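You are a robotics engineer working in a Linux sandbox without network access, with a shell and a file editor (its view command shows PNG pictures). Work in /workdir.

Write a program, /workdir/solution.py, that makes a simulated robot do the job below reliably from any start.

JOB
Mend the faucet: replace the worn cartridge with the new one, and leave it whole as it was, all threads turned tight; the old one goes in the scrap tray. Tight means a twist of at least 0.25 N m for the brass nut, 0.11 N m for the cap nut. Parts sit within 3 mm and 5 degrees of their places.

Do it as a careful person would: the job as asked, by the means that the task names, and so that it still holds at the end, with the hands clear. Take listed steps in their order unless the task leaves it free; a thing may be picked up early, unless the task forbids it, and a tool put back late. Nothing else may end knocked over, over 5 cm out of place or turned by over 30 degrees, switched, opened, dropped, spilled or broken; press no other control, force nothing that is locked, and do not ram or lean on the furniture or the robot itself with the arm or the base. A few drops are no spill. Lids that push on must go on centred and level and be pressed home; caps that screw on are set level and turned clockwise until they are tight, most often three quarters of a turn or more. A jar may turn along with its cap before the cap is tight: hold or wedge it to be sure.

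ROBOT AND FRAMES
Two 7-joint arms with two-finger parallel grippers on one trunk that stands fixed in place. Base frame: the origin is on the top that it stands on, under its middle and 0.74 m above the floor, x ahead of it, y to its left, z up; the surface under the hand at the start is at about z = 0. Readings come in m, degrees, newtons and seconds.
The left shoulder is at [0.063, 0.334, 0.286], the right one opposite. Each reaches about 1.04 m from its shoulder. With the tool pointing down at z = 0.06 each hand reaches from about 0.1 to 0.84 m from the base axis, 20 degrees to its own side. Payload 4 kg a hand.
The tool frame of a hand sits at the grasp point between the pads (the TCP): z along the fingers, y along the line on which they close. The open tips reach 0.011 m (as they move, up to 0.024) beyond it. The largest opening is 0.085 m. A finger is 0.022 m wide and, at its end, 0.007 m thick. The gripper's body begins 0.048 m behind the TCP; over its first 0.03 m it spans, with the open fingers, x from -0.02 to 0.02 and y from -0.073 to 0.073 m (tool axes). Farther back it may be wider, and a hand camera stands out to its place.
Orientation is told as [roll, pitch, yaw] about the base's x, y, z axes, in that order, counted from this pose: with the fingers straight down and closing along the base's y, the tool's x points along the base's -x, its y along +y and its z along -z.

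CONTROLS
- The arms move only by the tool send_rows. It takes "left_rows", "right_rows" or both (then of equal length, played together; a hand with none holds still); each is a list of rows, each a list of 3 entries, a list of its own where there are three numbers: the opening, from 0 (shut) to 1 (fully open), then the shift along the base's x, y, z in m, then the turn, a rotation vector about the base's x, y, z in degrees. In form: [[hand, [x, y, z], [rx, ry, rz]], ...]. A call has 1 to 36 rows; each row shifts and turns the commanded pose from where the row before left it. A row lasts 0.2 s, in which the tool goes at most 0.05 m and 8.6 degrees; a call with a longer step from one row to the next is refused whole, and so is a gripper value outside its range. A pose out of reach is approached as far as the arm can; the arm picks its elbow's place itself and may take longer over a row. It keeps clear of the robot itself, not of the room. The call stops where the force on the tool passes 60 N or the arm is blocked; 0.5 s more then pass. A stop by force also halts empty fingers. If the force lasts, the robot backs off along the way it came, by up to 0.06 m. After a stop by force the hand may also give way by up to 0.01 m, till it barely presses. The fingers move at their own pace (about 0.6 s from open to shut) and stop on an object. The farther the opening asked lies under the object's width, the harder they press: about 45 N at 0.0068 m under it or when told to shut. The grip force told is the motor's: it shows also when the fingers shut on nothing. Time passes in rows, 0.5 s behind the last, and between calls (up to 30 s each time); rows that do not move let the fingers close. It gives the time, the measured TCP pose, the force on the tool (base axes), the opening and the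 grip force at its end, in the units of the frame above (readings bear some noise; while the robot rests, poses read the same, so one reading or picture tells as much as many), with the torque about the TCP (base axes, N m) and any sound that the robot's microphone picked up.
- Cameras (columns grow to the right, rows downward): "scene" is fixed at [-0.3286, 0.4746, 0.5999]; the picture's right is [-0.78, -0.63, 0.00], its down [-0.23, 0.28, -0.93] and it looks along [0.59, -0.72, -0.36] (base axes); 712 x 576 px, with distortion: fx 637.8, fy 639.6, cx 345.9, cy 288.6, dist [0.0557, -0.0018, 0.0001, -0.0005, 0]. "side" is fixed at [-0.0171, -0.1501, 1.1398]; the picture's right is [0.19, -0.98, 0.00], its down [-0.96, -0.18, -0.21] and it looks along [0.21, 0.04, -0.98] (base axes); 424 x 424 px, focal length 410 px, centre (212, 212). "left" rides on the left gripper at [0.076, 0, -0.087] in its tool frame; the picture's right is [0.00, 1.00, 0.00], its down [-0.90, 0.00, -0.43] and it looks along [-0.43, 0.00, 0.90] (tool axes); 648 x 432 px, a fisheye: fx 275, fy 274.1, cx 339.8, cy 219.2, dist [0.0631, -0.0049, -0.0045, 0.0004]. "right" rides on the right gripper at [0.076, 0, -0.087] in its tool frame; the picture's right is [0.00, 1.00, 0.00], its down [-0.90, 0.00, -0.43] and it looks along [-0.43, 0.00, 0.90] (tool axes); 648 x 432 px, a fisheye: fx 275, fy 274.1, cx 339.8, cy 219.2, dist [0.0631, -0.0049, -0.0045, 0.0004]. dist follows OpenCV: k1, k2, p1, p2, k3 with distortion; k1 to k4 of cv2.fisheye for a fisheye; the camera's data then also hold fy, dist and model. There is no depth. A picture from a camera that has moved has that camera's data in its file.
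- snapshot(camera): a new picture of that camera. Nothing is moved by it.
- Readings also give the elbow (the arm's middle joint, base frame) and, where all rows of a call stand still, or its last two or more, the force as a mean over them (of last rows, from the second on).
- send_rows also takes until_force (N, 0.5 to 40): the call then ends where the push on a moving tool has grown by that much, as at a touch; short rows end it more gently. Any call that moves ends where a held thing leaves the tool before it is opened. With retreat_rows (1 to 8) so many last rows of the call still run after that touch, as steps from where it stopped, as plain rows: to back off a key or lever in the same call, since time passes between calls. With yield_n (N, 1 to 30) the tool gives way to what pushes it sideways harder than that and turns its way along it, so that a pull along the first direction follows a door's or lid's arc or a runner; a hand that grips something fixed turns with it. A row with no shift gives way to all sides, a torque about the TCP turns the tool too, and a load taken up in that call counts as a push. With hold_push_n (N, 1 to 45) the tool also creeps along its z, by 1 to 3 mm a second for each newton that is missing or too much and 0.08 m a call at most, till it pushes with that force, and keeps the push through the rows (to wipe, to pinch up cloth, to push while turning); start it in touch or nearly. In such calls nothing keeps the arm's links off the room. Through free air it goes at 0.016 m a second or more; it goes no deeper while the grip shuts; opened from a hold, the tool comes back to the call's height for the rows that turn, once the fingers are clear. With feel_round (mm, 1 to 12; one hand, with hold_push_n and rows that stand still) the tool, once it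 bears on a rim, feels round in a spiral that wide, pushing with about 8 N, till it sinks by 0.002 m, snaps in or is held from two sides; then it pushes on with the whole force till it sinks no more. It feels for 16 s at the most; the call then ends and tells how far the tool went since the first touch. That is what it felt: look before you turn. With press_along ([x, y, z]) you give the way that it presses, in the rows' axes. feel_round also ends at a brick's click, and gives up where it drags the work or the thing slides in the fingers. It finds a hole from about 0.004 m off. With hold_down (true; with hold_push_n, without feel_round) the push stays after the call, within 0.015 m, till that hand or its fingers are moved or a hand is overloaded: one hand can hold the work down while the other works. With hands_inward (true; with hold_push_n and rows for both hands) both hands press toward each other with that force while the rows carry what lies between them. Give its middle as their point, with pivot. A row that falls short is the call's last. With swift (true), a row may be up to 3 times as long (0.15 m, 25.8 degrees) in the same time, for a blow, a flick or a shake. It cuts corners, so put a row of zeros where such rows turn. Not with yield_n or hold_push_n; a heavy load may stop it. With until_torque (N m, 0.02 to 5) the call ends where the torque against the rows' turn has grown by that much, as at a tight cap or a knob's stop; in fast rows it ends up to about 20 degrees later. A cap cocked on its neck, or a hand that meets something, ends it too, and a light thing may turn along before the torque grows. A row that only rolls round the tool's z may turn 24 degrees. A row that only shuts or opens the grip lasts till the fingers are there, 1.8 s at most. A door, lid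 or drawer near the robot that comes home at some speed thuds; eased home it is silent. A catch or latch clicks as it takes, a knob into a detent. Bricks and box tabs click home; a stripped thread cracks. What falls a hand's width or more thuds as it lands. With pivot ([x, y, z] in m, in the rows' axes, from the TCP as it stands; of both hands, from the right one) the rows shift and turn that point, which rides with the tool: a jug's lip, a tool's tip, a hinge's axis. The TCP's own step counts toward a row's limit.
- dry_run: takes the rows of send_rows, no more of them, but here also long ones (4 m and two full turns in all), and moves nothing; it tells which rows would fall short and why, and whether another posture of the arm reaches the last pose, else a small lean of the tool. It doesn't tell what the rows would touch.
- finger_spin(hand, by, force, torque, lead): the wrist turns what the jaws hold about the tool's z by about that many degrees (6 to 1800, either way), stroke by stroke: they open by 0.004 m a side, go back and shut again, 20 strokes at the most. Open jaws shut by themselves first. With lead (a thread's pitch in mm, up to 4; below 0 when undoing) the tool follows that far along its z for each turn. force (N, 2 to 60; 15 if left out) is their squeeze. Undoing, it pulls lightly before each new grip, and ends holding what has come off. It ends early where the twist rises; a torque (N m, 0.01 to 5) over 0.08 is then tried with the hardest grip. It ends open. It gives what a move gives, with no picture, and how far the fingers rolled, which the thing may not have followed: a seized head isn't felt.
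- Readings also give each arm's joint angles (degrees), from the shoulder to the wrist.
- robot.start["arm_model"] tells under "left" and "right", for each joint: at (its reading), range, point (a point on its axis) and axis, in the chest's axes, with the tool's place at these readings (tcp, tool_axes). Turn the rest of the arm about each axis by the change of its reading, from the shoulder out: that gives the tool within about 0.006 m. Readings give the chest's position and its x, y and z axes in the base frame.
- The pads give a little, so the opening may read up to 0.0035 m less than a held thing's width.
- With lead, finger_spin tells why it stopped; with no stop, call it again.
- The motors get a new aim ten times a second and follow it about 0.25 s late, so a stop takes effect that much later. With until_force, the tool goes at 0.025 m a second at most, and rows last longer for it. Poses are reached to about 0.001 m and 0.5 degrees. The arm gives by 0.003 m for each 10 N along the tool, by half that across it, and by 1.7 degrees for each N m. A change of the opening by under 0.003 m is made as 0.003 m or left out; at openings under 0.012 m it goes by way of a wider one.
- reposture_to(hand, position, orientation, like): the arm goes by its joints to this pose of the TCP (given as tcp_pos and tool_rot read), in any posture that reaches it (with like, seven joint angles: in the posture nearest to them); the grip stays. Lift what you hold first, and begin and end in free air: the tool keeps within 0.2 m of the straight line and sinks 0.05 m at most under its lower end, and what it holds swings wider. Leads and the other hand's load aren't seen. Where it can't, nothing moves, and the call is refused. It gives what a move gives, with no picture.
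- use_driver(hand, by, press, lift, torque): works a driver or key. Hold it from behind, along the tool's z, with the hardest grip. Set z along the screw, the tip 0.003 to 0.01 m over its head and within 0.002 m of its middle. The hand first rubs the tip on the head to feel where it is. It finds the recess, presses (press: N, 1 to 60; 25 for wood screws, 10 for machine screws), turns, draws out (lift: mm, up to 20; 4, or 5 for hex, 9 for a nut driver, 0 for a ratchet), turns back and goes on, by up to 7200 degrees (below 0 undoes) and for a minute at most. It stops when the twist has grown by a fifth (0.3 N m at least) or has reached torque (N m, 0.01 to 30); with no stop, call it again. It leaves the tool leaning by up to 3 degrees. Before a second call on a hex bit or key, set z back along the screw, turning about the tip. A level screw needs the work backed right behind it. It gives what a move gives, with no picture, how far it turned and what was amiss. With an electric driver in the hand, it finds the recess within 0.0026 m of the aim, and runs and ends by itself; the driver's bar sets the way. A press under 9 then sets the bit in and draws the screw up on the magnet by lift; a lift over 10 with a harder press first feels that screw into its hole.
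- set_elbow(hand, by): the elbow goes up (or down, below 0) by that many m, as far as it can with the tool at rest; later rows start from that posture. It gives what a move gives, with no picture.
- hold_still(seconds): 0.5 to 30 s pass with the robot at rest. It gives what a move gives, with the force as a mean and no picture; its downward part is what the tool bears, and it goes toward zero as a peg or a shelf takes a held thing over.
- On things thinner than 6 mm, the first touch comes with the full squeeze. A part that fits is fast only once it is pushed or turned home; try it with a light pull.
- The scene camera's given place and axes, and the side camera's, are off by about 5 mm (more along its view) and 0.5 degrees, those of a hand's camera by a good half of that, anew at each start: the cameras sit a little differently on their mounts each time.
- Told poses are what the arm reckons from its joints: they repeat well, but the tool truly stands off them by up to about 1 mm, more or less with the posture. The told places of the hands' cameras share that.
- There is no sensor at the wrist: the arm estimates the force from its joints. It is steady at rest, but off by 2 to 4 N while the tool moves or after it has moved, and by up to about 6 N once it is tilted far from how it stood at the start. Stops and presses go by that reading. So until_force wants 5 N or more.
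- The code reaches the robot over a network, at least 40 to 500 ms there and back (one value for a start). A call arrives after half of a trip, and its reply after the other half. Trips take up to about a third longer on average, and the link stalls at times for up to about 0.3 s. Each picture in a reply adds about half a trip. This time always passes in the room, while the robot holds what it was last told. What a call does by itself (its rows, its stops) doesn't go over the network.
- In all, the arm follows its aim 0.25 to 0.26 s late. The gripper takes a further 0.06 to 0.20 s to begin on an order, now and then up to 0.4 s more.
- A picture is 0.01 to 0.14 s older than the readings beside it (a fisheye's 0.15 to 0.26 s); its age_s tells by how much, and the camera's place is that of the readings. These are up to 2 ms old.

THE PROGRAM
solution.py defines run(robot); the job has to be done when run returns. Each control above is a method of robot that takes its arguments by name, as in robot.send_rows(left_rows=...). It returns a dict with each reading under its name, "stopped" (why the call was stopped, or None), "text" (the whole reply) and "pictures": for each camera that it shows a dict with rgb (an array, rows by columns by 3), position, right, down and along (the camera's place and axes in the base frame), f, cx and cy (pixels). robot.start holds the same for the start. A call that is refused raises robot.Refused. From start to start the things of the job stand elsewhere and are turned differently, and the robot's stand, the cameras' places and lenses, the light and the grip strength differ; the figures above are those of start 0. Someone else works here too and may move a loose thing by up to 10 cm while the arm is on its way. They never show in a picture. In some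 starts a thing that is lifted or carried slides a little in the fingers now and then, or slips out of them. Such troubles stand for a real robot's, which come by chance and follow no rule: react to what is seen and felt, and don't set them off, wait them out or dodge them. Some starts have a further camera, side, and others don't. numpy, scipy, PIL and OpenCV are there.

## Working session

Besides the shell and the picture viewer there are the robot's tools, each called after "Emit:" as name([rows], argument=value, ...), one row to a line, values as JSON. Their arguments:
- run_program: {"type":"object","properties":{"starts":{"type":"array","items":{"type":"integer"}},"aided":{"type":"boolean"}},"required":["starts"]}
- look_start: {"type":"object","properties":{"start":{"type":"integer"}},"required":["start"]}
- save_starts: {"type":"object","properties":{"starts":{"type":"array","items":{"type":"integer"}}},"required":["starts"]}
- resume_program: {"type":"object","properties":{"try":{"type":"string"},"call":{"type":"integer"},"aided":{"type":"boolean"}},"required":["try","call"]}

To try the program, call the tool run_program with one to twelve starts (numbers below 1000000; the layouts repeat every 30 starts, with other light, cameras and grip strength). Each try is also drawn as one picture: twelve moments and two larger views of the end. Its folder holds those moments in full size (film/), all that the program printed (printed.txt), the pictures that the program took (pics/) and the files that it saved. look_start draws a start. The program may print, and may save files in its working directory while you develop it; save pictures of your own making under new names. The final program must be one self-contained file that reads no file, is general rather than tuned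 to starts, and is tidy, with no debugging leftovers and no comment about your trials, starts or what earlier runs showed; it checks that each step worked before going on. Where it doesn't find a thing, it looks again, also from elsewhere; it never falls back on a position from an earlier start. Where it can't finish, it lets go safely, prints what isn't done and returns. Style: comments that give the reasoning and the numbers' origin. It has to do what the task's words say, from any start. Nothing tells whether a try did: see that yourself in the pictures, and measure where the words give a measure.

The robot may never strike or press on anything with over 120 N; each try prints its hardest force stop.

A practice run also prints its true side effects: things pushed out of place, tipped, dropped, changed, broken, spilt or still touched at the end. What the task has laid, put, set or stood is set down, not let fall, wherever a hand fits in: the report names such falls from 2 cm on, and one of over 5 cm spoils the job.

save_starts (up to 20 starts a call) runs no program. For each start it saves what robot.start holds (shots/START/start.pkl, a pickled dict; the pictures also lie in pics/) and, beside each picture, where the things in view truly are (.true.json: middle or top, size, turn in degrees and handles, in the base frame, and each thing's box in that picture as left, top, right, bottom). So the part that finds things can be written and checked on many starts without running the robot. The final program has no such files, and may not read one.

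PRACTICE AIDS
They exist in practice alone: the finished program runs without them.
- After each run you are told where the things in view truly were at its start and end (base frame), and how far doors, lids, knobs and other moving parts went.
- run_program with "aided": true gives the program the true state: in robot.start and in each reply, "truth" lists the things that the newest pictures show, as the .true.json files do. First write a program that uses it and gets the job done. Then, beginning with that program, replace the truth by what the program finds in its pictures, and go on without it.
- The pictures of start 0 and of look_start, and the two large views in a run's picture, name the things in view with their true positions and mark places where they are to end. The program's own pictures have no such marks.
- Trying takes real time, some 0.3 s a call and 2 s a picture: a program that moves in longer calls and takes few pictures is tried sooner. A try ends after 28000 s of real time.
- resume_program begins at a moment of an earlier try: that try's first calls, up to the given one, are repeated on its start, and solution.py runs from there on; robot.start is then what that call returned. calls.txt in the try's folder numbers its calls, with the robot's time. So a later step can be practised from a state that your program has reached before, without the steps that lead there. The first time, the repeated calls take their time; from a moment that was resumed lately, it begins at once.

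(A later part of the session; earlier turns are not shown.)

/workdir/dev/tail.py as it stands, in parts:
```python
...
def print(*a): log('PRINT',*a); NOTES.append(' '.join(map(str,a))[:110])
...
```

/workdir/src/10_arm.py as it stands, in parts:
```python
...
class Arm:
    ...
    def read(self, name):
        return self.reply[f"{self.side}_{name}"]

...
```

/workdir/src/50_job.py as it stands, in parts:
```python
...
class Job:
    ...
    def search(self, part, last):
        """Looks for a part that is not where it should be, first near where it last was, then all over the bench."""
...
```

```bash
cd /workdir; sed -n 331,608p src/50_job.py
```

```text
        self.close_on(part, grasp, np.linalg.inv(grasp) @ place, width)
        self.travel(goal)
        arm.move(shifted(goal, 0.04 * UP), step=0.03)
        arm.lower(goal, step=0.004)
        arm.set_gap(width + 0.02)
        arm.move(arm.aim @ frame([0, 0, -0.05]), step=0.01)
        arm.rise(0.12, step=0.03)
        spot = placed(goal @ self.held, part.waist)
        place = self.examine(part, spot, within=0.05)
        self.bench.places[part] = self.search(part, frame(spot)) if place is None else place

    def take_off(self, part, targets):
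        """Unscrews or pulls a part off the faucet."""
        arm, place = self.arm, self.bench.places[part]
        if part in (WORN, NEW):
            grasp, held = self.plan(part, all_round(place), targets)
        else:
            grasp = self.grasp_at(part, place, -STROKE / 2 if part.pitch else 0.0)
            held = np.linalg.inv(grasp) @ place
        arm.gap = part.width + 0.02
        self.travel(grasp)
        self.close_on(part, grasp, held)
        if part.pitch:
            self.unscrew(part)
        arm.move(shifted(arm.aim, 0.02 * UP), step=0.004)  # a push fit lets go at up to 40 N, 13 mm of the arm's give

    # ----- Threads -----

    def regrip(self, part, undone, roll, squeeze=0.014):
        """Lets go of a nut that is so many degrees from its seat, rolls the wrist and takes hold again."""
        place = shifted(self.bench.home(part), part.pitch * np.clip(undone, 0, THREAD) / 360 * UP)
        grasp = self.grasp_at(part, place, roll)
        self.arm.set_gap(part.width + 0.012)
        self.arm.move(grasp)
        self.arm.keep_elbow_up()
        self.arm.grip(part.width, squeeze)
        self.held = np.linalg.inv(grasp) @ place

    def comes_off(self):
        """Pulls lightly, with the 18 N of 6 mm of the arm's give; tells whether the part followed."""
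        z = self.arm.pose[2, 3]
        for _ in range(2):
            self.arm.nudge(0.003)
            if self.arm.pose[2, 3] > z + 0.002:
                return True
        self.arm.nudge(-0.006)
        return False

    def unscrew(self, part):
        for stroke in range(1, 9):
            self.arm.twist(STROKE, self.bench.faucet[:3, 3], part.pitch * STROKE / 360)
            if (stroke * STROKE > THREAD or part in self.undone) and self.comes_off():
                self.undone.add(part)
                return
            self.regrip(part, stroke * STROKE, -STROKE / 2)
        raise Trouble("it does not come off its thread")

    def screw_on(self, part):
        """Turns a nut that rests on its thread till it is tight.

        The arm's torque reading wanders by 0.1 N m, too much to stop on. So
        the last of the thread goes in small steps, and the readings beyond the
        seat are held against those before it. The pads slip at 0.3 N m on the cap and 0.9 on the brass nut,
        which is over the twist needed and spares the thread.
        """
        arm, axis = self.arm, self.bench.faucet[:3, 3]
        # The grip grows to its full force over 6.8 mm, once the pads have given by 2 mm. This asks for 40 N.
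        squeeze = 0.002 + 0.0068 * 40 / max(arm.read("grasp_force"), 20)
        arm.nudge(-0.001)
        done, twists = 45.0, []
        arm.twist(-done, axis, -part.pitch * done / 360)  # once it bites, the hand may let go and stand upright
        while done < THREAD + 450:
            self.regrip(part, THREAD - done, STROKE / 2, squeeze)
            left = STROKE
            while left > 10:
                angle = min(left, max(THREAD - 75 - done, 15))
                arm.twist(-angle, axis, -part.pitch * angle / 360 * (done < THREAD))
                done, left = done + angle, left - angle
                if done >= THREAD - 75:
                    twists.append(arm.read("torque")[2])
                if done >= THREAD + 45 and np.mean(twists[-4:]) - np.mean(twists[:4]) > max(part.tight, 0.2):
                    return
        raise Trouble("it does not get tight")

    # ----- Setting down -----

    def carry(self, targets):
        """Takes the part in hand to above the easiest target; returns the tool's pose that sets it there."""
        part = self.part
        _, goal = self.easiest(part, targets, self.held)
        if goal is None:
            raise Trouble("it can't be set there as it is held")
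        target = goal @ self.held
        self.travel(goal)
        held, share = find_in_hand(self.eye.look(), part, self.held)
        if share > 0.35:  # else the touch has to do
            self.held = held
        return target @ np.linalg.inv(self.held)

    def put_down(self, goal):
        """Sets the part in hand on the bench or in the tray, lets go and sees that it stands."""
        arm, part = self.arm, self.part
        arm.move(shifted(goal, 0.04 * UP), step=0.03)  # over anything flat that was put there meanwhile
        arm.lower(shifted(goal, -0.006 * UP), step=0.004)
        if arm.pose[2, 3] > goal[2, 3] + 0.01:
            self.bench.obstacles.append(block(frame((goal @ self.held)[:3, 3]), 0.04, 0.02))
            raise Trouble("something is in its way")
        place = self.bench.places[part] = goal @ self.held
        arm.set_gap(part.width + 0.02)
        arm.move(self.hover(part, place, goal), step=0.02)
        seen = self.sight(part, place, 0.02)
        if seen is not None:
            self.bench.places[part] = seen

    def spots(self, part, lie=UPRIGHT):
        return all_round(self.bench.free_spot(part, self.arm.shoulder) @ part.resting(lie))

    def tray_spots(self):
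        offsets = [(0, 0), (0.03, 0.022), (0.03, -0.022), (-0.03, 0.022), (-0.03, -0.022)]
        return [pose for x, y in offsets for pose in all_round(self.bench.tray @ frame([x, y, TRAY_FLOOR]))]

    def tray_has_moved(self):
        """Looks for the tray anew, from here or else from elsewhere."""
        views, before = [self.eye.look()], self.bench.tray
        for lookout in [None] + sum(self.lookouts(), []):
            if lookout is not None:
                self.travel(at_height(lookout, OVERHEAD))
                views.append(self.eye.look())
            tray = find_tray(views)
            if tray is not None:
                self.bench.tray = tray
                return len(views) > 1 or level_distance(tray, before) > 0.012
        raise Trouble("the tray is nowhere to be seen")

    def set_on(self, part):
        """Lowers the part in hand on to the faucet till it rests where it is pressed or turned home."""
        arm, home = self.arm, self.bench.home(part)
        for _ in range(3):
            goal = self.carry(alike(part, home))
            resting = goal[2, 3] + part.rest
            arm.move(shifted(goal, (part.snag + 0.006 - part.seat) * UP), step=0.02)
            arm.sounds.clear()
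            for _ in range(3):
                arm.lower(shifted(at_height(arm.aim, goal[2, 3]), -0.004 * UP), step=0.004)
                if arm.pose[2, 3] < resting + 0.002:
                    return
                arm.feel()
                if arm.pose[2, 3] < resting + 0.003:
                    return
        arm.rise(TRAVEL, step=0.01)
        raise Trouble("it does not go on")

    def lever_turn(self):
        """By how many degrees the lever on the faucet is turned from its place."""
        home = self.bench.home(LEVER)
        pose, share = find_on_faucet(self.eye.look(), LEVER, self.bench.faucet)
        if share < 0.35:
            raise Lost("the lever is not to be seen on the faucet")
        return wrapped(bearing(pose[:, 0]) - bearing(home[:, 0]))

    def press_home(self, part):
        """Lets go of lever or dome and presses on its top with the fingertips till it snaps in."""
        arm, place = self.arm, shifted(self.bench.home(part), part.rest * UP)
        grasp = self.grasp_at(part, place, arm.roll_of(arm.aim))
        touch = at_height(grasp, place[2, 3] + part.height + tip_reach(part.press_gap))
        above = shifted(touch, 0.008 * UP)
        for _ in range(3):
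            arm.set_gap(part.width + 0.016)
            arm.rise(above[2, 3], step=0.02)
            arm.move(above)
            turn = self.lever_turn() if part is LEVER else 0.0
            if abs(turn) < 2:
                break
            self.close_on(part, grasp, np.linalg.inv(grasp) @ place)
            arm.twist(-turn, place[:3, 3])
        arm.set_gap(part.press_gap)
        arm.lower(shifted(touch, -0.004 * UP))
        for _ in range(9):  # 9 N a step; push fits take up to 45 N and the arm stops at 60
            if any("snap" in sound for sound in arm.sounds) or arm.push > 50:
                break
            arm.nudge(-0.003 if arm.push < 40 else -0.0015)
        arm.move(above, step=0.01)
        if not any("snap" in sound for sound in arm.sounds):
            raise Trouble("it did not snap in")
        if part is LEVER and abs(self.lever_turn()) > 3.5:
            raise Trouble("it points the wrong way")

    # ----- The steps -----

    def remove(self, part):
        if self.bench.on_faucet(self.bench.places[part]):
            self.take(part, self.spots(part))
            self.put_down(self.carry(self.spots(part)))

    def is_scrapped(self, part):
        return self.bench.in_tray(carried(self.bench.places[part], part.balls)[:, :3]).all()

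    def scrap(self, part):
        """Stands a part in the tray; one that has fallen in is set down anew if there is room to take it."""
        try:
            self.take(part, self.tray_spots())
        except Gone:
            if self.is_scrapped(part):
                return
            raise
        goal = self.carry(self.tray_spots())
        for _ in range(3):
            if not self.tray_has_moved():
                break
            goal = self.carry(self.tray_spots())
        self.put_down(goal)
        self.arm.rise(TRAVEL)
        self.tray_has_moved()
        if not self.is_scrapped(part):
            raise Trouble("it is not in the tray")

    def fit(self, part):
        arm, home = self.arm, self.bench.home(part)
        self.take(part, alike(part, home))
        self.set_on(part)
        self.bench.places[part] = home
        if part.pitch:
            self.screw_on(part)
        elif part.press_gap:
            self.press_home(part)
        arm.set_gap(part.width + 0.016)
        arm.rise(TRAVEL, step=0.03)

    def let_go(self):
        """Empties the hand: a part in the air is set down on the bench, one on the faucet stays there."""
        arm = self.arm
        if arm.holding:
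            part, place = self.part, arm.pose @ self.held
            if self.bench.on_faucet(place) and place[2, 3] < part.seat + part.rest + 0.004:
                self.bench.places[part] = place
            else:
                self.put_down(self.carry(self.spots(part, self.bench.places[part][:3, :3])))  # as it was taken
        arm.set_gap(arm.read("opening") + 0.02)
        arm.rise(TRAVEL, step=0.02)

    def persist(self, step, part):
        """Does a step; after a mishap it finds the part again and starts the step anew."""
        mishap = lost_at = None
        for _ in range(6):
            try:
                if mishap:
                    self.let_go()
                if lost_at is not None:
                    self.bench.places[part], lost_at = self.search(part, lost_at), None
                return step(part)
            except Trouble as trouble:
                print(f"{part.name}: {trouble}")
                mishap = trouble
                if isinstance(trouble, Gone):
                    break
                if isinstance(trouble, Lost):
                    lost_at = self.arm.pose
        raise mishap


def run(robot):
    job = Job(robot)
    steps = [("take off", job.remove, part) for part in (CAP, LEVER, DOME, NUT)]
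    steps += [("scrap", job.scrap, WORN)]
    steps += [("fit", job.fit, part) for part in (NEW, NUT, DOME, LEVER, CAP)]
    try:
        job.survey()
        while steps:
            job.persist(*steps[0][1:])
            steps.pop(0)
        print("The faucet is mended.")
    except (Trouble, robot.Refused) as trouble:
        print(f"Gave up: {trouble}. Not done: " + ", ".join(f"{verb} the {part.name}" for verb, _, part in steps) + ".")
    try:
        job.let_go()
        job.arm.rise(LOOKOUT)
    except (Trouble, robot.Refused) as trouble:
        print(f"The hand could not be cleared: {trouble}.")
```

```bash
cd /workdir; ls runs | tail -30; grep -l "out of reach" runs/*/log.txt 2>/dev/null | tail; cat dev/drop4.py
```

```text
015_start2
015_start3
015_start5
015_start7
015_start8
015_start9
016_start90
016_start91
016_start92
016_start93
016_start94
016_start95
016_start96
016_start97
016_start98
016_start99
017_start7
018_start2
018_start7
019_start7
020_start3
020_start7
021_start12
021_start19
021_start3
021_start7
022_start12
022_start19
022_start3
022_start5
runs/011_start1/log.txt
runs/011_start22/log.txt
runs/011_start4/log.txt
runs/011_start6/log.txt
runs/015_start0/log.txt
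runs/022_start12/log.txt
runs/022_start19/log.txt
runs/022_start5/log.txt

# ======== parts are let fall from a level hand till they land badly, and have to be stood up again ========
def _run(robot):
    job=Job(robot); job.survey(); arm=job.arm; b=job.bench; rng=np.random.default_rng(int(abs(b.faucet[0,3])*1e7))
    def truth(part):
        robot.snapshot(camera='right'); return TRUTH.get(TN[part],{})
    for part in (CAP,LEVER,DOME):
        job.persist(job.take_off_test,part); done=0
        try:
            for attempt in range(5 if part in TESTED else 0):
                if not arm.holding: job.take(part,job.spots(part))
                goal=job.carry(job.spots(part)); arm.move(at_height(goal,rng.uniform(0.08,0.12))@frame(rotation=turned([rng.choice([-50,50]),0,0] if part is LEVER else [0,-50,0])))
                log('DROP',part.name); w=(arm.holding+0.008)/WIDEST; v=[*rng.normal(0,0.006,2),0]; r=[*rng.normal(0,2,2),0]
                arm.reply=robot.send_rows(right_rows=[[arm.gap/WIDEST,v,r]]+[[w,v,r]]*3); arm.aim=arm.pose; arm.holding=None; arm.set_gap(WIDEST); robot.hold_still(seconds=1.5); arm.move(at_height(goal,TRAVEL))
                t=truth(part); tilt=t.get('tilt',90)
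                if tilt<30 and attempt<4:
                    b.places[part]=frame([*t['centre'][:2],0]); place=job.examine(part,b.places[part][:3,3],0.05)
                    if place is not None: b.places[part]=place; NOTES.append('up'); continue
                b.places[part]=job.search(part,arm.pose); seen=angle_between(b.places[part][:3,2],UP)
                NOTES.append('%s %s seen %.0f'%(part.name[:3],TRUTH.get(TN[part],{}).get('tilt'),seen))
                job.persist(lambda p:job.take(p,job.spots(p)),part)
                NOTES.append('=>%s'%truth(part).get('tilt')); done+=1
                if done>=2: break
            if not arm.holding: job.take(part,job.spots(part))
            job.put_down(job.carry(job.spots(part)))
        except Trouble as e:
            NOTES.append('FAILED %s: %s'%(part.name,e)); job.let_go()
            if b.on_faucet(b.places[part]): b.places[part]=frame([2,2,0])
    job.let_go()
Job.take_off_test=lambda s,p:s.take(p,s.spots(p))
TESTED=(LEVER,DOME)
_to=Job.turn_over
def turn_over(s,part):
    _to(s,part); NOTES.append('T%.0f'%angle_between(s.bench.places[part][:3,2],UP))
Job.turn_over=turn_over
```

```bash
cd /workdir; for s in 12 19 5; do echo == $s; grep -n "out of reach" runs/022_start$s/log.txt | head -3 | cut -c1-330; n=$(grep -n "out of reach" runs/022_start$s/log.txt | head -1 | cut -d: -f1); sed -n "$((n-3)),$((n+10))p" runs/022_start$s/log.txt | cut -c1-300; done | head -70
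```

```text
== 12
112:t 209.8 [480.2, 17.1, 112.5] e [-0.4, -0.5, 23.4] [-40.9, 11.9, -76.2] F [-2.2, 0.1, 0.2] Tz 0.35 op 0.0399 g 45.9 j [24, 78, -35, 22, 8, 117, 67] the pose is out of reach right hand out of reach, approached as far as the arm can: row 7 (row 7: joint 6 at its end (1 is at the shoulder); short by 0.024 m and 9.0 degrees)
115:  t 210.9 [481.0, 16.8, 130.3] e [0.8, -0.3, -114.7] [-40.0, 12.1, -76.5] F [-1.5, 2.1, 0.1] Tz 0.37 op 0.0399 g 46.2 j [25, 75, -20, 24, -5, 117, 70] the pose is out of reach right hand out of reach, approached as far as the arm can: row 1 (row 1: joint 6 at its end (1 is at the shoulder); short by 0.008 m and 1.0 degrees)
122:<run_path>.Trouble: the right arm was stopped: the pose is out of reach
 t 206.8 [480.2, 18.2, 244.9] e [-0.3, 0.1, -0.1] [0.3, 7.9, -75.0] F [-0.1, -0.3, 0.3] Tz 0.11 op 0.0399 g 46.2 j [29, 33, -11, 74, -1, 70, 67] 
 SHOT 16
 find_in_hand lever d [-0.4, 0.0, 1.0] [0.3, -3.5, -1.7] share 0.56 [480.1, 18.8, 217.1] yaw 106.7 tilt 3.6 TRUE [0.468, 0.056] yaw -72.0 tilt 2 z [0.215, 0.245] (0.3s)
t 209.8 [480.2, 17.1, 112.5] e [-0.4, -0.5, 23.4] [-40.9, 11.9, -76.2] F [-2.2, 0.1, 0.2] Tz 0.35 op 0.0399 g 45.9 j [24, 78, -35, 22, 8, 117, 67] the pose is out of reach right hand out of reach, approached as far as the arm can: row 7 (row 7: joint 6 at its end (1 is at the shoulder); short by 0.0
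LET_GO
 CARRY
  t 210.9 [481.0, 16.8, 130.3] e [0.8, -0.3, -114.7] [-40.0, 12.1, -76.5] F [-1.5, 2.1, 0.1] Tz 0.37 op 0.0399 g 46.2 j [25, 75, -20, 24, -5, 117, 70] the pose is out of reach right hand out of reach, approached as far as the arm can: row 1 (row 1: joint 6 at its end (1 is at the shoulder); short by
Traceback (most recent call last):
  File "solution.py", line 1778, in _run
    goal=job.carry(job.spots(part)); arm.move(at_height(goal,rng.uniform(0.08,0.12))@frame(rotation=turned([rng.choice([-50,50]),0,0] if part is LEVER else [0,-50,0])))
                                     ~~~~~~~~^^^^^^^^^^^^^^^^^^^^^^^^^^^^^^^^^^^^^^^^^^^^^^^^^^^^^^^^^^^^^^^^^^^^^^^^^^^^^^^^^^^^^^^^^^^^^^^^^^^^^^^^^^^^^^^^^^^^^^^^^^^
  File "solution.py", line 259, in move
    raise Trouble(f"the {self.side} arm was stopped: {stopped}")
<run_path>.Trouble: the right arm was stopped: the pose is out of reach
== 19
113:t 221.1 [479.1, 16.8, 122.2] e [-1.7, -0.3, 30.1] [-39.7, 9.4, -75.4] F [-0.5, -0.8, 1.9] Tz 0.07 op 0.04 g 41.5 j [26, 76, -25, 23, 1, 117, 68] the pose is out of reach right hand out of reach, approached as far as the arm can: row 6 (row 6: joint 6 at its end (1 is at the shoulder); short by 0.009 m and 3.0 degrees)
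116:  t 221.9 [478.2, 16.2, 134.4] e [-0.9, -0.6, -110.6] [-39.3, 9.3, -75.4] F [-0.8, 0.1, 1.4] Tz -0.02 op 0.04 g 41.5 j [26, 74, -25, 24, 1, 118, 68] the pose is out of reach right hand out of reach, approached as far as the arm can: row 1 (row 1: joint 6 at its end (1 is at the shoulder); short by 0.013 m and 0.0 degrees)
123:<run_path>.Trouble: the right arm was stopped: the pose is out of reach
 t 218.8 [480.4, 17.7, 245.6] e [-0.1, -0.4, 0.6] [0.0, 7.8, -75.1] F [-0.3, 1.2, 0.6] Tz -0.14 op 0.04 g 41.8 j [22, 35, -25, 73, 8, 71, 61] 
 SHOT 16
 find_in_hand lever d [0.8, 0.0, -0.0] [0.1, -1.4, -0.4] share 0.61 [479.9, 20.1, 218.8] yaw 75.3 tilt 1.6 TRUE [0.489, 0.056] yaw -104.0 tilt 0 z [0.218, 0.244] (0.3s)
t 221.1 [479.1, 16.8, 122.2] e [-1.7, -0.3, 30.1] [-39.7, 9.4, -75.4] F [-0.5, -0.8, 1.9] Tz 0.07 op 0.04 g 41.5 j [26, 76, -25, 23, 1, 117, 68] the pose is out of reach right hand out of reach, approached as far as the arm can: row 6 (row 6: joint 6 at its end (1 is at the shoulder); short by 0.009
LET_GO
 CARRY
  t 221.9 [478.2, 16.2, 134.4] e [-0.9, -0.6, -110.6] [-39.3, 9.3, -75.4] F [-0.8, 0.1, 1.4] Tz -0.02 op 0.04 g 41.5 j [26, 74, -25, 24, 1, 118, 68] the pose is out of reach right hand out of reach, approached as far as the arm can: row 1 (row 1: joint 6 at its end (1 is at the shoulder); short by 0
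Traceback (most recent call last):
  File "solution.py", line 1778, in _run
    goal=job.carry(job.spots(part)); arm.move(at_height(goal,rng.uniform(0.08,0.12))@frame(rotation=turned([rng.choice([-50,50]),0,0] if part is LEVER else [0,-50,0])))
                                     ~~~~~~~~^^^^^^^^^^^^^^^^^^^^^^^^^^^^^^^^^^^^^^^^^^^^^^^^^^^^^^^^^^^^^^^^^^^^^^^^^^^^^^^^^^^^^^^^^^^^^^^^^^^^^^^^^^^^^^^^^^^^^^^^^^^
  File "solution.py", line 259, in move
    raise Trouble(f"the {self.side} arm was stopped: {stopped}")
<run_path>.Trouble: the right arm was stopped: the pose is out of reach
== 5
315:t 581.9 [460.0, -251.3, 132.7] e [0.5, 0.7, 26.8] [-39.9, -3.7, 74.6] F [-0.2, 0.0, 0.1] Tz -0.11 op 0.04 g 42.5 j [60, 26, 41, 145, -22, -19, -111] the pose is out of reach right hand out of reach, approached as far as the arm can: row 6 (row 6: joint 4 at its end (1 is at the shoulder); short by 0.008 m and 3.0 degrees)
335:  t 608.9 [418.3, -30.2, 246.1] e [93.9, -130.1, 1.1] [-0.3, -4.6, 173.7] F [-1.7, 0.1, -1.5] Tz 0.03 op 0.0752 g 0.1 j [175, -54, 91, 85, 50, 92, -87] the pose is out of reach right hand out of reach, approached as far as the arm can: row 13 (row 13: joint 1 at its end (1 is at the shoulder); short by 0.003 m and 1.0 degree
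336:PRINT dome: the right arm was stopped: the pose is out of reach
 t 579.1 [460.3, -250.0, 245.0] e [0.3, 0.0, 0.0] [0.0, 0.1, 75.2] F [-0.3, 0.2, -1.8] Tz -0.08 op 0.04 g 42.7 j [38, 19, 37, 99, -12, 66, -103] 
 SHOT 45
 find_in_hand lever d [-0.9, 0.0, 2.6] [0.0, 4.5, 0.2] share 0.60 [460.0, -250.2, 217.0] yaw -105.0 tilt 4.6 TRUE [0.451, -0.286] yaw 76.0 tilt 1 z [0.219, 0.247] (0.2s)
t 581.9 [460.0, -251.3, 132.7] e [0.5, 0.7, 26.8] [-39.9, -3.7, 74.6] F [-0.2, 0.0, 0.1] Tz -0.11 op 0.04 g 42.5 j [60, 26, 41, 145, -22, -19, -111] the pose is out of reach right hand out of reach, approached as far as the arm can: row 6 (row 6: joint 4 at its end (1 is at the shoulder); short by 0
LET_GO
 CARRY
  t 583.9 [459.7, -251.3, 245.6] e [-0.3, 0.0, 0.6] [-39.9, -3.8, 74.6] F [0.1, -0.7, -0.4] Tz -0.21 op 0.04 g 43.3 j [109, 22, 102, 135, -28, 13, -95] 
  t 587.4 [459.7, -251.3, 245.4] e [-0.3, 0.0, 0.3] [-39.9, -3.8, 74.6] F [-0.5, 0.9, -1.0] Tz -0.29 op 0.04 g 42.8 j [114, 9, 95, 135, 45, 15, -168] 
  t 589.8 [457.3, -253.8, 245.2] e [0.1, 0.7, 0.2] [-0.1, -15.4, 72.0] F [-0.6, 0.0, -0.4] Tz -0.09 op 0.04 g 42.9 j [127, -25, 111, 107, 12, 56, -126] 
  SHOT 46
  find_in_hand lever d [0.8, 0.0, -2.1] [0.0, -3.8, 0.1] share 0.57 [459.0, -247.5, 220.3] yaw -108.3 tilt 14.8 TRUE [0.447, -0.285] yaw 73.0 tilt 15 z [0.196, 0.251] (0.3s)
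 PUT_DOWN
  t 592.3 [457.4, -252.1, 69.6] e [-0.5, 0.3, 0.5] [-0.2, -11.6, 72.2] F [-1.4, 0.1, -1.7] Tz -0.09 op 0.04 g 42.8 j [149, -39, 137, 120, 32, 29, -140] 
  t 595.5 [458.2, -252.1, 26.4] e [0.3, 0.3, 3.3] [-0.2, -11.6, 71.8] F [-1.7, 0.0, 5.4] Tz -0.12 op 0.04 g 42.9 j [155, -43, 144, 121, 37, 22, -144] 
```

```bash
cd /workdir; cat runs/022_start3/printed.txt | head; grep -n "plan_turn\|DROP\|find_loose dome\|PRINT" runs/022_start3/log.txt | cut -c1-220 | tail -40; grep -h "plan_turn dome" runs/02*/log.txt | cut -c1-200
```

```text
t=872 wall=2708 up | lev 90 seen 90 | lever: the fingers shut to 12 mm, not on it | lever: the hand can't stand it up as it lies | FAILED lever: the hand can't stand it up as it lies | dom 180 seen 180 | CRASH RuntimeError('wall guard')
132:  plan_turn lever cost 0.425 tilts -54 51 end [301.3, 220.0, 17.3] yaw -15.0 tilt 60.0 (1.0s)
141:PRINT lever: the fingers shut to 12 mm, not on it
164:  plan_turn lever cost 1.000 (0.0s)
165:PRINT lever: the hand can't stand it up as it lies
182:DROP dome
190: find_loose dome [414.4, -526.4, 32.2] yaw -180.0 tilt 180.0 share 0.74 TRUE [0.414, -0.527] yaw -68.0 tilt 180 z [0.0, 0.032] views 1 lies 3 pts 19593 (0.9s)
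200:  find_loose dome [414.3, -526.6, 32.2] yaw -180.0 tilt 180.0 share 0.77 TRUE [0.414, -0.527] yaw -68.0 tilt 180 z [0.0, 0.032] views 2 lies 3 pts 841 (0.7s)
203:  plan_turn dome cost 0.187 tilts -54 36 end [299.0, 220.0, 27.4] yaw -0.0 tilt 90.0 (3.7s)
231:   find_loose dome [297.6, 221.1, 27.4] yaw -94.8 tilt 90.0 share 0.48 TRUE [0.299, 0.236] yaw -180.0 tilt 90 z [-0.004, 0.059] views 2 lies 3 pts 2025 (0.7s)
238:   find_loose dome [302.3, 218.9, 27.4] yaw -92.5 tilt 90.0 share 0.59 TRUE [0.299, 0.236] yaw -180.0 tilt 90 z [-0.004, 0.059] views 1 lies 3 pts 18909 (0.8s)
247:    find_loose dome [298.7, 219.0, 27.4] yaw -86.8 tilt 90.0 share 0.42 TRUE [0.299, 0.236] yaw -180.0 tilt 90 z [-0.004, 0.059] views 2 lies 3 pts 729 (0.5s)
248:   find_loose dome [295.4, 238.3, 0.0] yaw -0.0 tilt 0.0 share 0.52 TRUE [0.299, 0.236] yaw -180.0 tilt 90 z [-0.004, 0.059] views 1 lies 3 pts 18849 (0.4s)
258:    find_loose dome [302.1, 218.0, 27.4] yaw -94.0 tilt 90.0 share 0.41 TRUE [0.299, 0.236] yaw -180.0 tilt 90 z [-0.004, 0.059] views 2 lies 3 pts 841 (0.8s)
265:   find_loose dome [414.4, -222.7, 31.4] yaw 95.9 tilt 90.0 share 0.56 TRUE [0.299, 0.236] yaw -180.0 tilt 90 z [-0.004, 0.059] views 1 lies 3 pts 18413 (0.7s)
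274:    find_loose dome [404.7, -227.0, 27.4] yaw -78.0 tilt 90.0 share 0.25 TRUE [0.299, 0.236] yaw -180.0 tilt 90 z [-0.004, 0.059] views 2 lies 3 pts 729 (0.7s)
275:   find_loose dome [377.4, -225.5, 31.4] yaw 95.8 tilt 90.0 share 0.60 TRUE [0.299, 0.236] yaw -180.0 tilt 90 z [-0.004, 0.059] views 1 lies 3 pts 18355 (0.8s)
285:    find_loose dome [349.7, -260.4, 31.4] yaw -178.5 tilt 90.0 share 0.18 TRUE [0.299, 0.236] yaw -180.0 tilt 90 z [-0.004, 0.059] views 2 lies 3 pts 729 (0.6s)
290:   find_loose dome [225.8, -210.1, 57.4] yaw -72.0 tilt 90.0 share 0.58 TRUE [0.299, 0.236] yaw -180.0 tilt 90 z [-0.004, 0.059] views 1 lies 3 pts 32598 (1.2s)
300:    find_loose dome [212.5, -219.9, 57.4] yaw -90.2 tilt 90.0 share 0.33 TRUE [0.299, 0.236] yaw -180.0 tilt 90 z [-0.004, 0.059] views 2 lies 3 pts 441 (0.6s)
301:   find_loose dome [216.5, -98.8, 57.4] yaw 9.3 tilt 90.0 share 0.55 TRUE [0.299, 0.236] yaw -180.0 tilt 90 z [-0.004, 0.059] views 1 lies 3 pts 32521 (1.1s)
311:    find_loose dome [223.5, -71.3, 57.4] yaw 0.1 tilt 90.0 share 0.37 TRUE [0.299, 0.236] yaw -180.0 tilt 90 z [-0.004, 0.059] views 2 lies 3 pts 437 (0.5s)
316:   find_loose dome [287.4, 202.8, 32.2] yaw 180.0 tilt 180.0 share 0.48 TRUE [0.299, 0.236] yaw -180.0 tilt 90 z [-0.004, 0.059] views 1 lies 3 pts 32523 (1.0s)
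326:    find_loose dome [298.4, 218.7, 27.4] yaw -87.1 tilt 90.0 share 0.46 TRUE [0.299, 0.236] yaw -180.0 tilt 90 z [-0.004, 0.059] views 2 lies 3 pts 841 (0.6s)
327:   find_loose dome [208.2, -136.6, 30.0] yaw 0.0 tilt 0.0 share 0.39 TRUE [0.299, 0.236] yaw -180.0 tilt 90 z [-0.004, 0.059] views 1 lies 3 pts 32448 (1.0s)
332:   find_loose dome [394.7, -226.7, 27.4] yaw -91.4 tilt 90.0 share 0.59 TRUE [0.299, 0.236] yaw -180.0 tilt 90 z [-0.004, 0.059] views 1 lies 3 pts 33092 (1.1s)
342:    find_loose dome [385.7, -230.4, 27.4] yaw -87.2 tilt 90.0 share 0.27 TRUE [0.299, 0.236] yaw -180.0 tilt 90 z [-0.004, 0.059] views 2 lies 3 pts 729 (0.6s)
343:   find_loose dome [285.4, -141.4, 57.4] yaw -16.1 tilt 90.0 share 0.60 TRUE [0.299, 0.236] yaw -180.0 tilt 90 z [-0.004, 0.059] views 1 lies 3 pts 33049 (0.8s)
353:    find_loose dome [303.8, -129.0, 57.4] yaw -0.5 tilt 90.0 share 0.30 TRUE [0.299, 0.236] yaw -180.0 tilt 90 z [-0.004, 0.059] views 2 lies 3 pts 441 (0.7s)
358:   find_loose dome [369.7, -197.9, 27.4] yaw 92.4 tilt 90.0 share 0.62 TRUE [0.299, 0.236] yaw -180.0 tilt 90 z [-0.004, 0.059] views 1 lies 3 pts 20685 (0.9s)
367:    find_loose dome [379.4, -228.7, 27.4] yaw -86.3 tilt 90.0 share 0.29 TRUE [0.299, 0.236] yaw -180.0 tilt 90 z [-0.004, 0.059] views 2 lies 3 pts 729 (0.5s)
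368:   find_loose dome [325.1, 212.5, 27.4] yaw -10.6 tilt 90.0 share 0.58 TRUE [0.299, 0.236] yaw -180.0 tilt 90 z [-0.004, 0.059] views 1 lies 3 pts 20643 (0.6s)
380:    find_loose dome [298.3, 218.7, 27.4] yaw -86.6 tilt 90.0 share 0.47 TRUE [0.299, 0.236] yaw -180.0 tilt 90 z [-0.004, 0.059] views 2 lies 3 pts 729 (0.5s)
387:   find_loose dome [397.9, -366.3, 27.4] yaw 82.9 tilt 90.0 share 0.61 TRUE [0.299, 0.236] yaw -180.0 tilt 90 z [-0.004, 0.059] views 1 lies 3 pts 19296 (1.1s)
396:    find_loose dome [399.0, -394.1, 27.4] yaw -96.3 tilt 90.0 share 0.36 TRUE [0.299, 0.236] yaw -180.0 tilt 90 z [-0.004, 0.059] views 2 lies 3 pts 729 (0.7s)
397:   find_loose dome [377.1, -420.0, 27.4] yaw -94.9 tilt 90.0 share 0.52 TRUE [0.299, 0.236] yaw -180.0 tilt 90 z [-0.004, 0.059] views 1 lies 3 pts 19261 (0.6s)
407:    find_loose dome [405.3, -399.7, 27.4] yaw -100.3 tilt 90.0 share 0.49 TRUE [0.299, 0.236] yaw -180.0 tilt 90 z [-0.004, 0.059] views 2 lies 3 pts 625 (0.5s)
412:   find_loose dome [292.0, -157.1, 57.4] yaw 11.5 tilt 90.0 share 0.57 TRUE [0.299, 0.236] yaw -180.0 tilt 90 z [-0.004, 0.059] views 1 lies 3 pts 20601 (0.7s)
422:    find_loose dome [304.4, -161.9, 57.4] yaw 0.7 tilt 90.0 share 0.33 TRUE [0.299, 0.236] yaw -180.0 tilt 90 z [-0.004, 0.059] views 2 lies 3 pts 441 (0.6s)
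423:   find_loose dome [271.8, -66.3, 57.4] yaw -1.3 tilt 90.0 share 0.49 TRUE [0.299, 0.236] yaw -180.0 tilt 90 z [-0.004, 0.059] views 1 lies 3 pts 20576 (0.7s)
434:    find_loose dome [238.3, -80.4, 30.0] yaw -0.0 tilt 0.0 share 0.26 TRUE [0.299, 0.236] yaw -180.0 tilt 90 z [-0.004, 0.059] views 2 lies 3 pts 441 (0.5s)
  plan_turn dome cost 1.000 (0.0s)
  plan_turn dome cost 0.187 tilts -54 36 end [299.0, 220.0, 27.4] yaw -0.0 tilt 90.0 (3.7s)
```

```bash
cd /workdir; python - <<'E'
import glob,re
import numpy as np
for f in sorted(glob.glob('runs/01[45]_*/log.txt')+glob.glob('runs/02*/log.txt')):
    js=[eval(m) for m in re.findall(r' j (\[[^\]]*\])',open(f).read())]
    if not js: continue
    a=np.array(js)[3:]
    print(f,len(a),'max|j3|',np.abs(a[:,2]).max(),'n>50',(np.abs(a[:,2])>50).sum(),'min j2',a[:,1].min(),'j1',a[:,0].min(),a[:,0].max())
E
```

```text
runs/014_start62/log.txt 240 max|j3| 73 n>50 28 min j2 -6 j1 -44 83
runs/014_start63/log.txt 236 max|j3| 58 n>50 2 min j2 -12 j1 -33 68
runs/014_start65/log.txt 243 max|j3| 64 n>50 25 min j2 -3 j1 9 93
runs/014_start66/log.txt 234 max|j3| 123 n>50 38 min j2 -36 j1 -73 94
runs/014_start67/log.txt 249 max|j3| 84 n>50 33 min j2 -4 j1 -42 100
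runs/014_start69/log.txt 225 max|j3| 39 n>50 0 min j2 -11 j1 -25 58
runs/014_start70/log.txt 241 max|j3| 116 n>50 56 min j2 -46 j1 -73 43
runs/014_start71/log.txt 260 max|j3| 69 n>50 17 min j2 -3 j1 -10 85
runs/014_start72/log.txt 235 max|j3| 62 n>50 26 min j2 -3 j1 9 91
runs/014_start75/log.txt 237 max|j3| 64 n>50 9 min j2 -3 j1 4 94
runs/014_start76/log.txt 242 max|j3| 79 n>50 18 min j2 -6 j1 -22 124
runs/014_start77/log.txt 231 max|j3| 81 n>50 16 min j2 -6 j1 -48 101
runs/015_start0/log.txt 257 max|j3| 166 n>50 232 min j2 -60 j1 -176 48
runs/015_start11/log.txt 151 max|j3| 59 n>50 28 min j2 -2 j1 -16 91
runs/015_start12/log.txt 129 max|j3| 62 n>50 17 min j2 -6 j1 10 85
runs/015_start13/log.txt 119 max|j3| 57 n>50 14 min j2 -5 j1 -6 93
runs/015_start17/log.txt 156 max|j3| 88 n>50 16 min j2 -11 j1 -26 102
runs/015_start19/log.txt 180 max|j3| 50 n>50 0 min j2 -3 j1 -33 85
runs/015_start2/log.txt 108 max|j3| 66 n>50 6 min j2 -4 j1 -49 93
runs/015_start3/log.txt 181 max|j3| 120 n>50 16 min j2 -9 j1 -69 64
runs/015_start5/log.txt 161 max|j3| 57 n>50 12 min j2 -5 j1 -43 85
runs/015_start7/log.txt 157 max|j3| 69 n>50 26 min j2 -6 j1 -52 95
runs/015_start8/log.txt 171 max|j3| 37 n>50 0 min j2 -12 j1 -65 67
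runs/015_start9/log.txt 123 max|j3| 38 n>50 0 min j2 -11 j1 -15 64
runs/020_start3/log.txt 818 max|j3| 79 n>50 21 min j2 -11 j1 -38 99
runs/020_start7/log.txt 2401 max|j3| 87 n>50 80 min j2 -12 j1 -49 108
runs/021_start12/log.txt 397 max|j3| 80 n>50 28 min j2 -3 j1 -29 85
runs/021_start19/log.txt 356 max|j3| 69 n>50 28 min j2 -21 j1 -22 84
runs/021_start3/log.txt 331 max|j3| 73 n>50 28 min j2 -9 j1 -22 96
runs/021_start7/log.txt 393 max|j3| 78 n>50 47 min j2 -6 j1 -41 96
runs/022_start12/log.txt 63 max|j3| 58 n>50 1 min j2 -3 j1 9 100
runs/022_start19/log.txt 64 max|j3| 64 n>50 8 min j2 -3 j1 8 85
runs/022_start3/log.txt 251 max|j3| 87 n>50 3 min j2 -9 j1 -60 90
runs/022_start5/log.txt 215 max|j3| 144 n>50 41 min j2 -54 j1 -9 176
```

```bash
cd /workdir; python - <<'E'
import glob,re
for f in ['runs/014_start66/log.txt','runs/014_start70/log.txt','runs/015_start0/log.txt','runs/015_start3/log.txt']:
    print('==',f); n=0; prev=False
    L=open(f).read().splitlines()
    for i,l in enumerate(L):
        m=re.search(r' j (\[[^\]]*\])',l)
        if not m: continue
        j=eval(m.group(1)); hi=abs(j[2])>90
        if hi!=prev and n<8:
            n+=1
            for k in L[max(i-2,0):i+2]: print(re.sub(r' F \[.*? j ',' j ',k)[:150])
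            print('--')
        prev=hi
E
```

```text
== runs/014_start66/log.txt
  t 316.4 [148.1, -216.5, 245.2] e [0.2, -0.1, 0.2] [0.0, -23.7, -74.9] j [-10, -8, -76, 126, 8, 75, 37] 
  t 317.7 [139.8, -223.9, 245.2] e [-0.1, 0.5, 0.2] [0.0, -23.7, -89.9] j [-17, -7, -79, 125, 5, 77, 28] 
  t 319.6 [139.6, -224.4, 134.5] e [-0.3, 0.0, 0.5] [0.0, -23.8, -89.9] j [-60, -26, -111, 138, -11, 52, 50] 
  SHOT 22
--
 SET_ON new cartridge
  CARRY
   t 328.2 [139.8, -224.7, 246.0] e [0.1, -0.1, 1.0] [0.0, -23.7, -89.9] j [-20, -10, -78, 125, 3, 77, 32] 
   t 329.4 [139.8, -224.5, 245.9] e [0.1, 0.1, 0.5] [0.0, -23.7, -89.9] j [-15, -6, -78, 125, 6, 77, 26] 
--
== runs/014_start70/log.txt
  t 319.3 [70.4, -156.9, 245.2] e [0.7, -0.3, 0.2] [-0.3, -16.0, -134.9] j [-13, -11, -72, 123, -15, 77, -7] 
  t 320.4 [56.0, -158.2, 245.3] e [1.1, -0.4, 0.3] [-0.3, -15.9, -134.9] j [-10, -14, -70, 124, -17, 78, -6] 
  t 322.2 [55.4, -157.5, 134.7] e [0.5, 0.3, 0.7] [-0.2, -16.1, -134.9] j [-49, -25, -104, 137, -32, 59, 15] 
  SHOT 22
--
 SET_ON new cartridge
  CARRY
   t 330.5 [57.0, -157.0, 246.0] e [0.4, -0.8, 1.0] [-0.2, -16.3, -134.9] j [-12, -14, -71, 124, -17, 78, -5] 
   t 331.7 [56.9, -156.8, 246.0] e [0.3, -0.4, 0.6] [-0.2, -16.2, -134.9] j [-6, -10, -70, 124, -15, 76, -11] 
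--
  t 368.9 [224.9, -199.2, 158.1] e [-0.3, 0.7, 1.0] [0.0, 0.9, 120.2] j [-18, 4, -59, 137, 7, 41, -107] 
  t 370.0 [224.4, -200.1, 156.7] e [-0.8, -0.2, -0.4] [0.0, 0.9, 120.1] j [-18, 5, -59, 138, 8, 40, -107] 
  t 376.9 [224.7, -200.1, 157.6] e [-0.5, 0.0, -0.0] [-0.1, -0.2, 1.5] j [-22, 54, -111, 137, 52, 76, 64] 
  t 380.2 [224.9, -199.8, 157.2] e [-0.2, 0.3, -0.4] [0.0, -0.2, 1.4] j [-33, 10, -77, 137, 15, 41, 126] 
--
  t 370.0 [224.4, -200.1, 156.7] e [-0.8, -0.2, -0.4] [0.0, 0.9, 120.1] j [-18, 5, -59, 138, 8, 40, -107] 
  t 376.9 [224.7, -200.1, 157.6] e [-0.5, 0.0, -0.0] [-0.1, -0.2, 1.5] j [-22, 54, -111, 137, 52, 76, 64] 
  t 380.2 [224.9, -199.8, 157.2] e [-0.2, 0.3, -0.4] [0.0, -0.2, 1.4] j [-33, 10, -77, 137, 15, 41, 126] 
  t 381.4 [224.9, -199.7, 157.2] e [-0.2, 0.4, -0.4] [0.0, -0.2, 1.4] j [-33, 10, -77, 137, 15, 41, 127] 
--
== runs/015_start0/log.txt
 SHOT 2
 find_faucet [274.0, -200.0, 0.0] yaw 90.0 tilt 0.0 score 0.21 TRUE [0.275, -0.2] yaw -90.0 tilt 0 z [0.189, 0.204] (2.3s)
 t 29.5 [273.6, -199.7, 330.3] e [-0.4, 0.3, 0.3] [0.0, 0.0, -88.4] j [-55, 26, -117, 108, 24, 85, 26] 
 SHOT 3
--
 find_in_hand dome d [0.6, 0.0, -0.2] [-0.0, -1.3, 0.0] share 0.77 [320.6, -540.3, 222.0] yaw 15.1 tilt 1.5 TRUE [0.32, -0.54] yaw -165.0 tilt 1 z [0.
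t 228.4 [323.4, -465.2, 245.4] e [0.3, -0.1, 0.2] [0.0, -0.2, 136.0] j [-144, -12, -103, 114, -13, 64, 3] 
t 230.4 [318.5, -607.3, 245.9] e [-4.6, -142.2, 0.7] [0.2, 0.2, 136.0] j [-175, -44, -84, 102, -44, 85, 53]  right hand out of reach, approached as fa
t 233.0 [318.6, -607.0, 246.0] e [0.1, 0.3, 0.1] [0.2, 0.1, 136.0] j [-175, -44, -84, 102, -44, 85, 53] 
--
t 230.4 [318.5, -607.3, 245.9] e [-4.6, -142.2, 0.7] [0.2, 0.2, 136.0] j [-175, -44, -84, 102, -44, 85, 53]  right hand out of reach, approached as fa
t 233.0 [318.6, -607.0, 246.0] e [0.1, 0.3, 0.1] [0.2, 0.1, 136.0] j [-175, -44, -84, 102, -44, 85, 53] 
t 234.1 [318.4, -607.1, 246.1] e [-0.1, 0.2, 0.2] [0.2, 0.2, 136.0] j [-175, -38, -91, 102, -39, 80, 48] 
t 235.5 [320.1, -539.9, 330.4] e [0.1, 0.1, 0.4] [0.1, 0.0, 144.3] j [-156, -31, -79, 97, -30, 90, 44] 
--
t 233.0 [318.6, -607.0, 246.0] e [0.1, 0.3, 0.1] [0.2, 0.1, 136.0] j [-175, -44, -84, 102, -44, 85, 53] 
t 234.1 [318.4, -607.1, 246.1] e [-0.1, 0.2, 0.2] [0.2, 0.2, 136.0] j [-175, -38, -91, 102, -39, 80, 48] 
t 235.5 [320.1, -539.9, 330.4] e [0.1, 0.1, 0.4] [0.1, 0.0, 144.3] j [-156, -31, -79, 97, -30, 90, 44] 
SHOT 24
--
SEARCH dome
 t 236.5 [320.1, -540.1, 330.2] e [0.1, -0.1, 0.2] [0.0, -0.1, 144.2] j [-156, -31, -79, 97, -30, 90, 44] 
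 t 238.7 [319.9, -540.2, 330.3] e [-0.1, -0.2, 0.3] [0.1, -0.1, 144.2] j [-168, -9, -118, 97, -8, 79, 16] 
 t 239.7 [329.0, -508.7, 330.1] e [0.0, 0.3, 0.1] [-0.1, 0.0, 146.5] j [-157, -7, -113, 99, -7, 79, 12] 
--
  t 255.2 [329.4, -509.1, 23.7] e [0.0, -0.2, -0.2] [-0.1, -0.1, 105.1] j [-175, -51, -117, 128, -68, 49, 30] 
CARRY
 t 257.6 [329.2, -509.3, 244.8] e [-0.2, -0.4, -0.2] [0.0, -0.2, 105.1] j [-153, -32, -86, 110, -33, 75, 2] 
 t 259.6 [329.1, -509.2, 244.7] e [-0.3, -0.2, -0.3] [-0.1, -0.2, 105.1] j [-166, -13, -119, 111, -12, 64, -23] 
--
CARRY
 t 257.6 [329.2, -509.3, 244.8] e [-0.2, -0.4, -0.2] [0.0, -0.2, 105.1] j [-153, -32, -86, 110, -33, 75, 2] 
 t 259.6 [329.1, -509.2, 244.7] e [-0.3, -0.2, -0.3] [-0.1, -0.2, 105.1] j [-166, -13, -119, 111, -12, 64, -23] 
 t 260.6 [320.0, -540.1, 244.4] e [0.0, -0.1, -0.6] [0.0, -0.1, 105.1] j [-170, -16, -115, 109, -16, 65, -13] 
--
 find_standing dome [242.6, -265.8, 30.0] yaw 0.0 tilt 0.0 share 0.31 TRUE [0.294, -0.543] yaw -178.0 tilt 0 z [0.0, 0.032] (0.1s)
 t 330.5 [300.3, -499.8, 329.6] e [0.3, 0.2, -0.4] [-0.1, 0.1, -125.5] j [-133, 1, -96, 102, 1, 78, 91] 
 t 335.6 [420.3, -499.9, 329.5] e [0.3, 0.1, -0.5] [0.3, 0.3, 64.9] j [-157, -44, -78, 87, -43, 100, -42] 
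 SHOT 46
--
== runs/015_start3/log.txt
   t 326.8 [224.8, -149.7, 153.5] e [-0.2, 0.2, 0.2] [0.0, 0.2, 84.2] j [-3, 13, -58, 133, 16, 42, -162] 
  UNSCREW brass nut
   t 334.9 [225.2, -149.8, 154.4] e [0.2, 0.1, -0.1] [0.0, 0.1, 10.5] j [0, 74, -120, 133, 58, 100, 51] 
   t 336.6 [224.8, -149.2, 153.4] e [-0.2, 0.7, -1.1] [0.0, 0.1, 10.5] j [0, 74, -120, 133, 58, 100, 51] 
--
   t 334.9 [225.2, -149.8, 154.4] e [0.2, 0.1, -0.1] [0.0, 0.1, 10.5] j [0, 74, -120, 133, 58, 100, 51] 
   t 336.6 [224.8, -149.2, 153.4] e [-0.2, 0.7, -1.1] [0.0, 0.1, 10.5] j [0, 74, -120, 133, 58, 100, 51] 
   t 344.8 [225.2, -149.4, 154.2] e [0.2, 0.5, -0.3] [-0.1, 0.3, 84.3] j [-2, 12, -57, 133, 16, 42, -162] 
   t 346.8 [225.4, -149.2, 153.8] e [0.4, 0.6, -0.7] [-0.1, 0.3, 84.4] j [14, 9, -38, 133, 8, 41, -153] 
--
   t 346.8 [225.4, -149.2, 153.8] e [0.4, 0.6, -0.7] [-0.1, 0.3, 84.4] j [14, 9, -38, 133, 8, 41, -153] 
   t 348.4 [225.1, -149.1, 153.9] e [0.1, 0.7, -0.6] [0.0, 0.3, 84.4] j [14, 9, -38, 133, 8, 41, -153] 
   t 356.5 [225.6, -150.0, 155.0] e [0.6, -0.1, -0.7] [-0.1, 0.0, 10.5] j [-12, 52, -103, 132, 53, 74, 71] 
   t 358.5 [225.7, -150.1, 155.0] e [0.7, -0.2, -0.7] [0.0, 0.0, 10.5] j [-12, 52, -103, 133, 53, 74, 71] 
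--
   t 356.5 [225.6, -150.0, 155.0] e [0.6, -0.1, -0.7] [-0.1, 0.0, 10.5] j [-12, 52, -103, 132, 53, 74, 71] 
   t 358.5 [225.7, -150.1, 155.0] e [0.7, -0.2, -0.7] [0.0, 0.0, 10.5] j [-12, 52, -103, 133, 53, 74, 71] 
   t 366.8 [225.2, -149.7, 153.4] e [0.2, 0.2, -2.3] [0.2, 0.1, 84.3] j [17, 8, -33, 133, 7, 40, -151] 
   t 368.4 [225.1, -149.7, 153.4] e [0.1, 0.2, -0.5] [0.3, 0.2, 84.4] j [17, 8, -33, 133, 7, 40, -150] 
--
   t 366.8 [225.2, -149.7, 153.4] e [0.2, 0.2, -2.3] [0.2, 0.1, 84.3] j [17, 8, -33, 133, 7, 40, -151] 
   t 368.4 [225.1, -149.7, 153.4] e [0.1, 0.2, -0.5] [0.3, 0.2, 84.4] j [17, 8, -33, 133, 7, 40, -150] 
   t 376.4 [225.1, -150.0, 154.6] e [0.1, -0.1, -0.5] [0.1, -0.1, 10.6] j [-12, 52, -103, 133, 53, 73, 71] 
   t 378.3 [225.1, -150.0, 154.6] e [0.1, -0.1, -0.5] [0.1, 0.0, 10.6] j [-12, 52, -103, 133, 53, 73, 71] 
--
   t 376.4 [225.1, -150.0, 154.6] e [0.1, -0.1, -0.5] [0.1, -0.1, 10.6] j [-12, 52, -103, 133, 53, 73, 71] 
   t 378.3 [225.1, -150.0, 154.6] e [0.1, -0.1, -0.5] [0.1, 0.0, 10.6] j [-12, 52, -103, 133, 53, 73, 71] 
   t 386.5 [225.3, -149.4, 157.3] e [0.3, 0.5, 0.4] [-0.2, 0.1, 84.6] j [16, 8, -34, 133, 7, 41, -151] 
   t 388.1 [225.1, -149.4, 157.3] e [0.1, 0.4, 0.4] [-0.1, 0.1, 84.2] j [16, 8, -34, 133, 7, 41, -151] 
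--
   t 386.5 [225.3, -149.4, 157.3] e [0.3, 0.5, 0.4] [-0.2, 0.1, 84.6] j [16, 8, -34, 133, 7, 41, -151] 
   t 388.1 [225.1, -149.4, 157.3] e [0.1, 0.4, 0.4] [-0.1, 0.1, 84.2] j [16, 8, -34, 133, 7, 41, -151] 
   t 396.1 [225.6, -149.7, 158.0] e [0.6, 0.2, -0.1] [-0.1, 0.1, 10.5] j [-13, 51, -103, 132, 52, 73, 72] 
   t 397.3 [225.6, -149.4, 159.9] e [0.6, 0.5, -1.2] [-0.1, 0.1, 10.5] j [-13, 51, -103, 132, 52, 73, 73] 
--
 t 402.8 [224.5, -149.5, 245.0] e [-0.4, 0.4, 0.0] [-0.1, 0.1, 10.5] j [-19, 46, -115, 122, 41, 84, 80] 
 t 406.1 [224.9, -149.5, 244.1] e [0.0, 0.3, -0.9] [-0.1, 0.1, 10.5] j [-59, 8, -110, 122, 8, 62, 135] 
 t 411.8 [400.7, -609.5, 244.0] e [0.7, 0.5, -1.0] [0.1, 0.0, -80.2] j [-69, 27, -44, 91, 20, 70, 121] 
 SHOT 33
--
```

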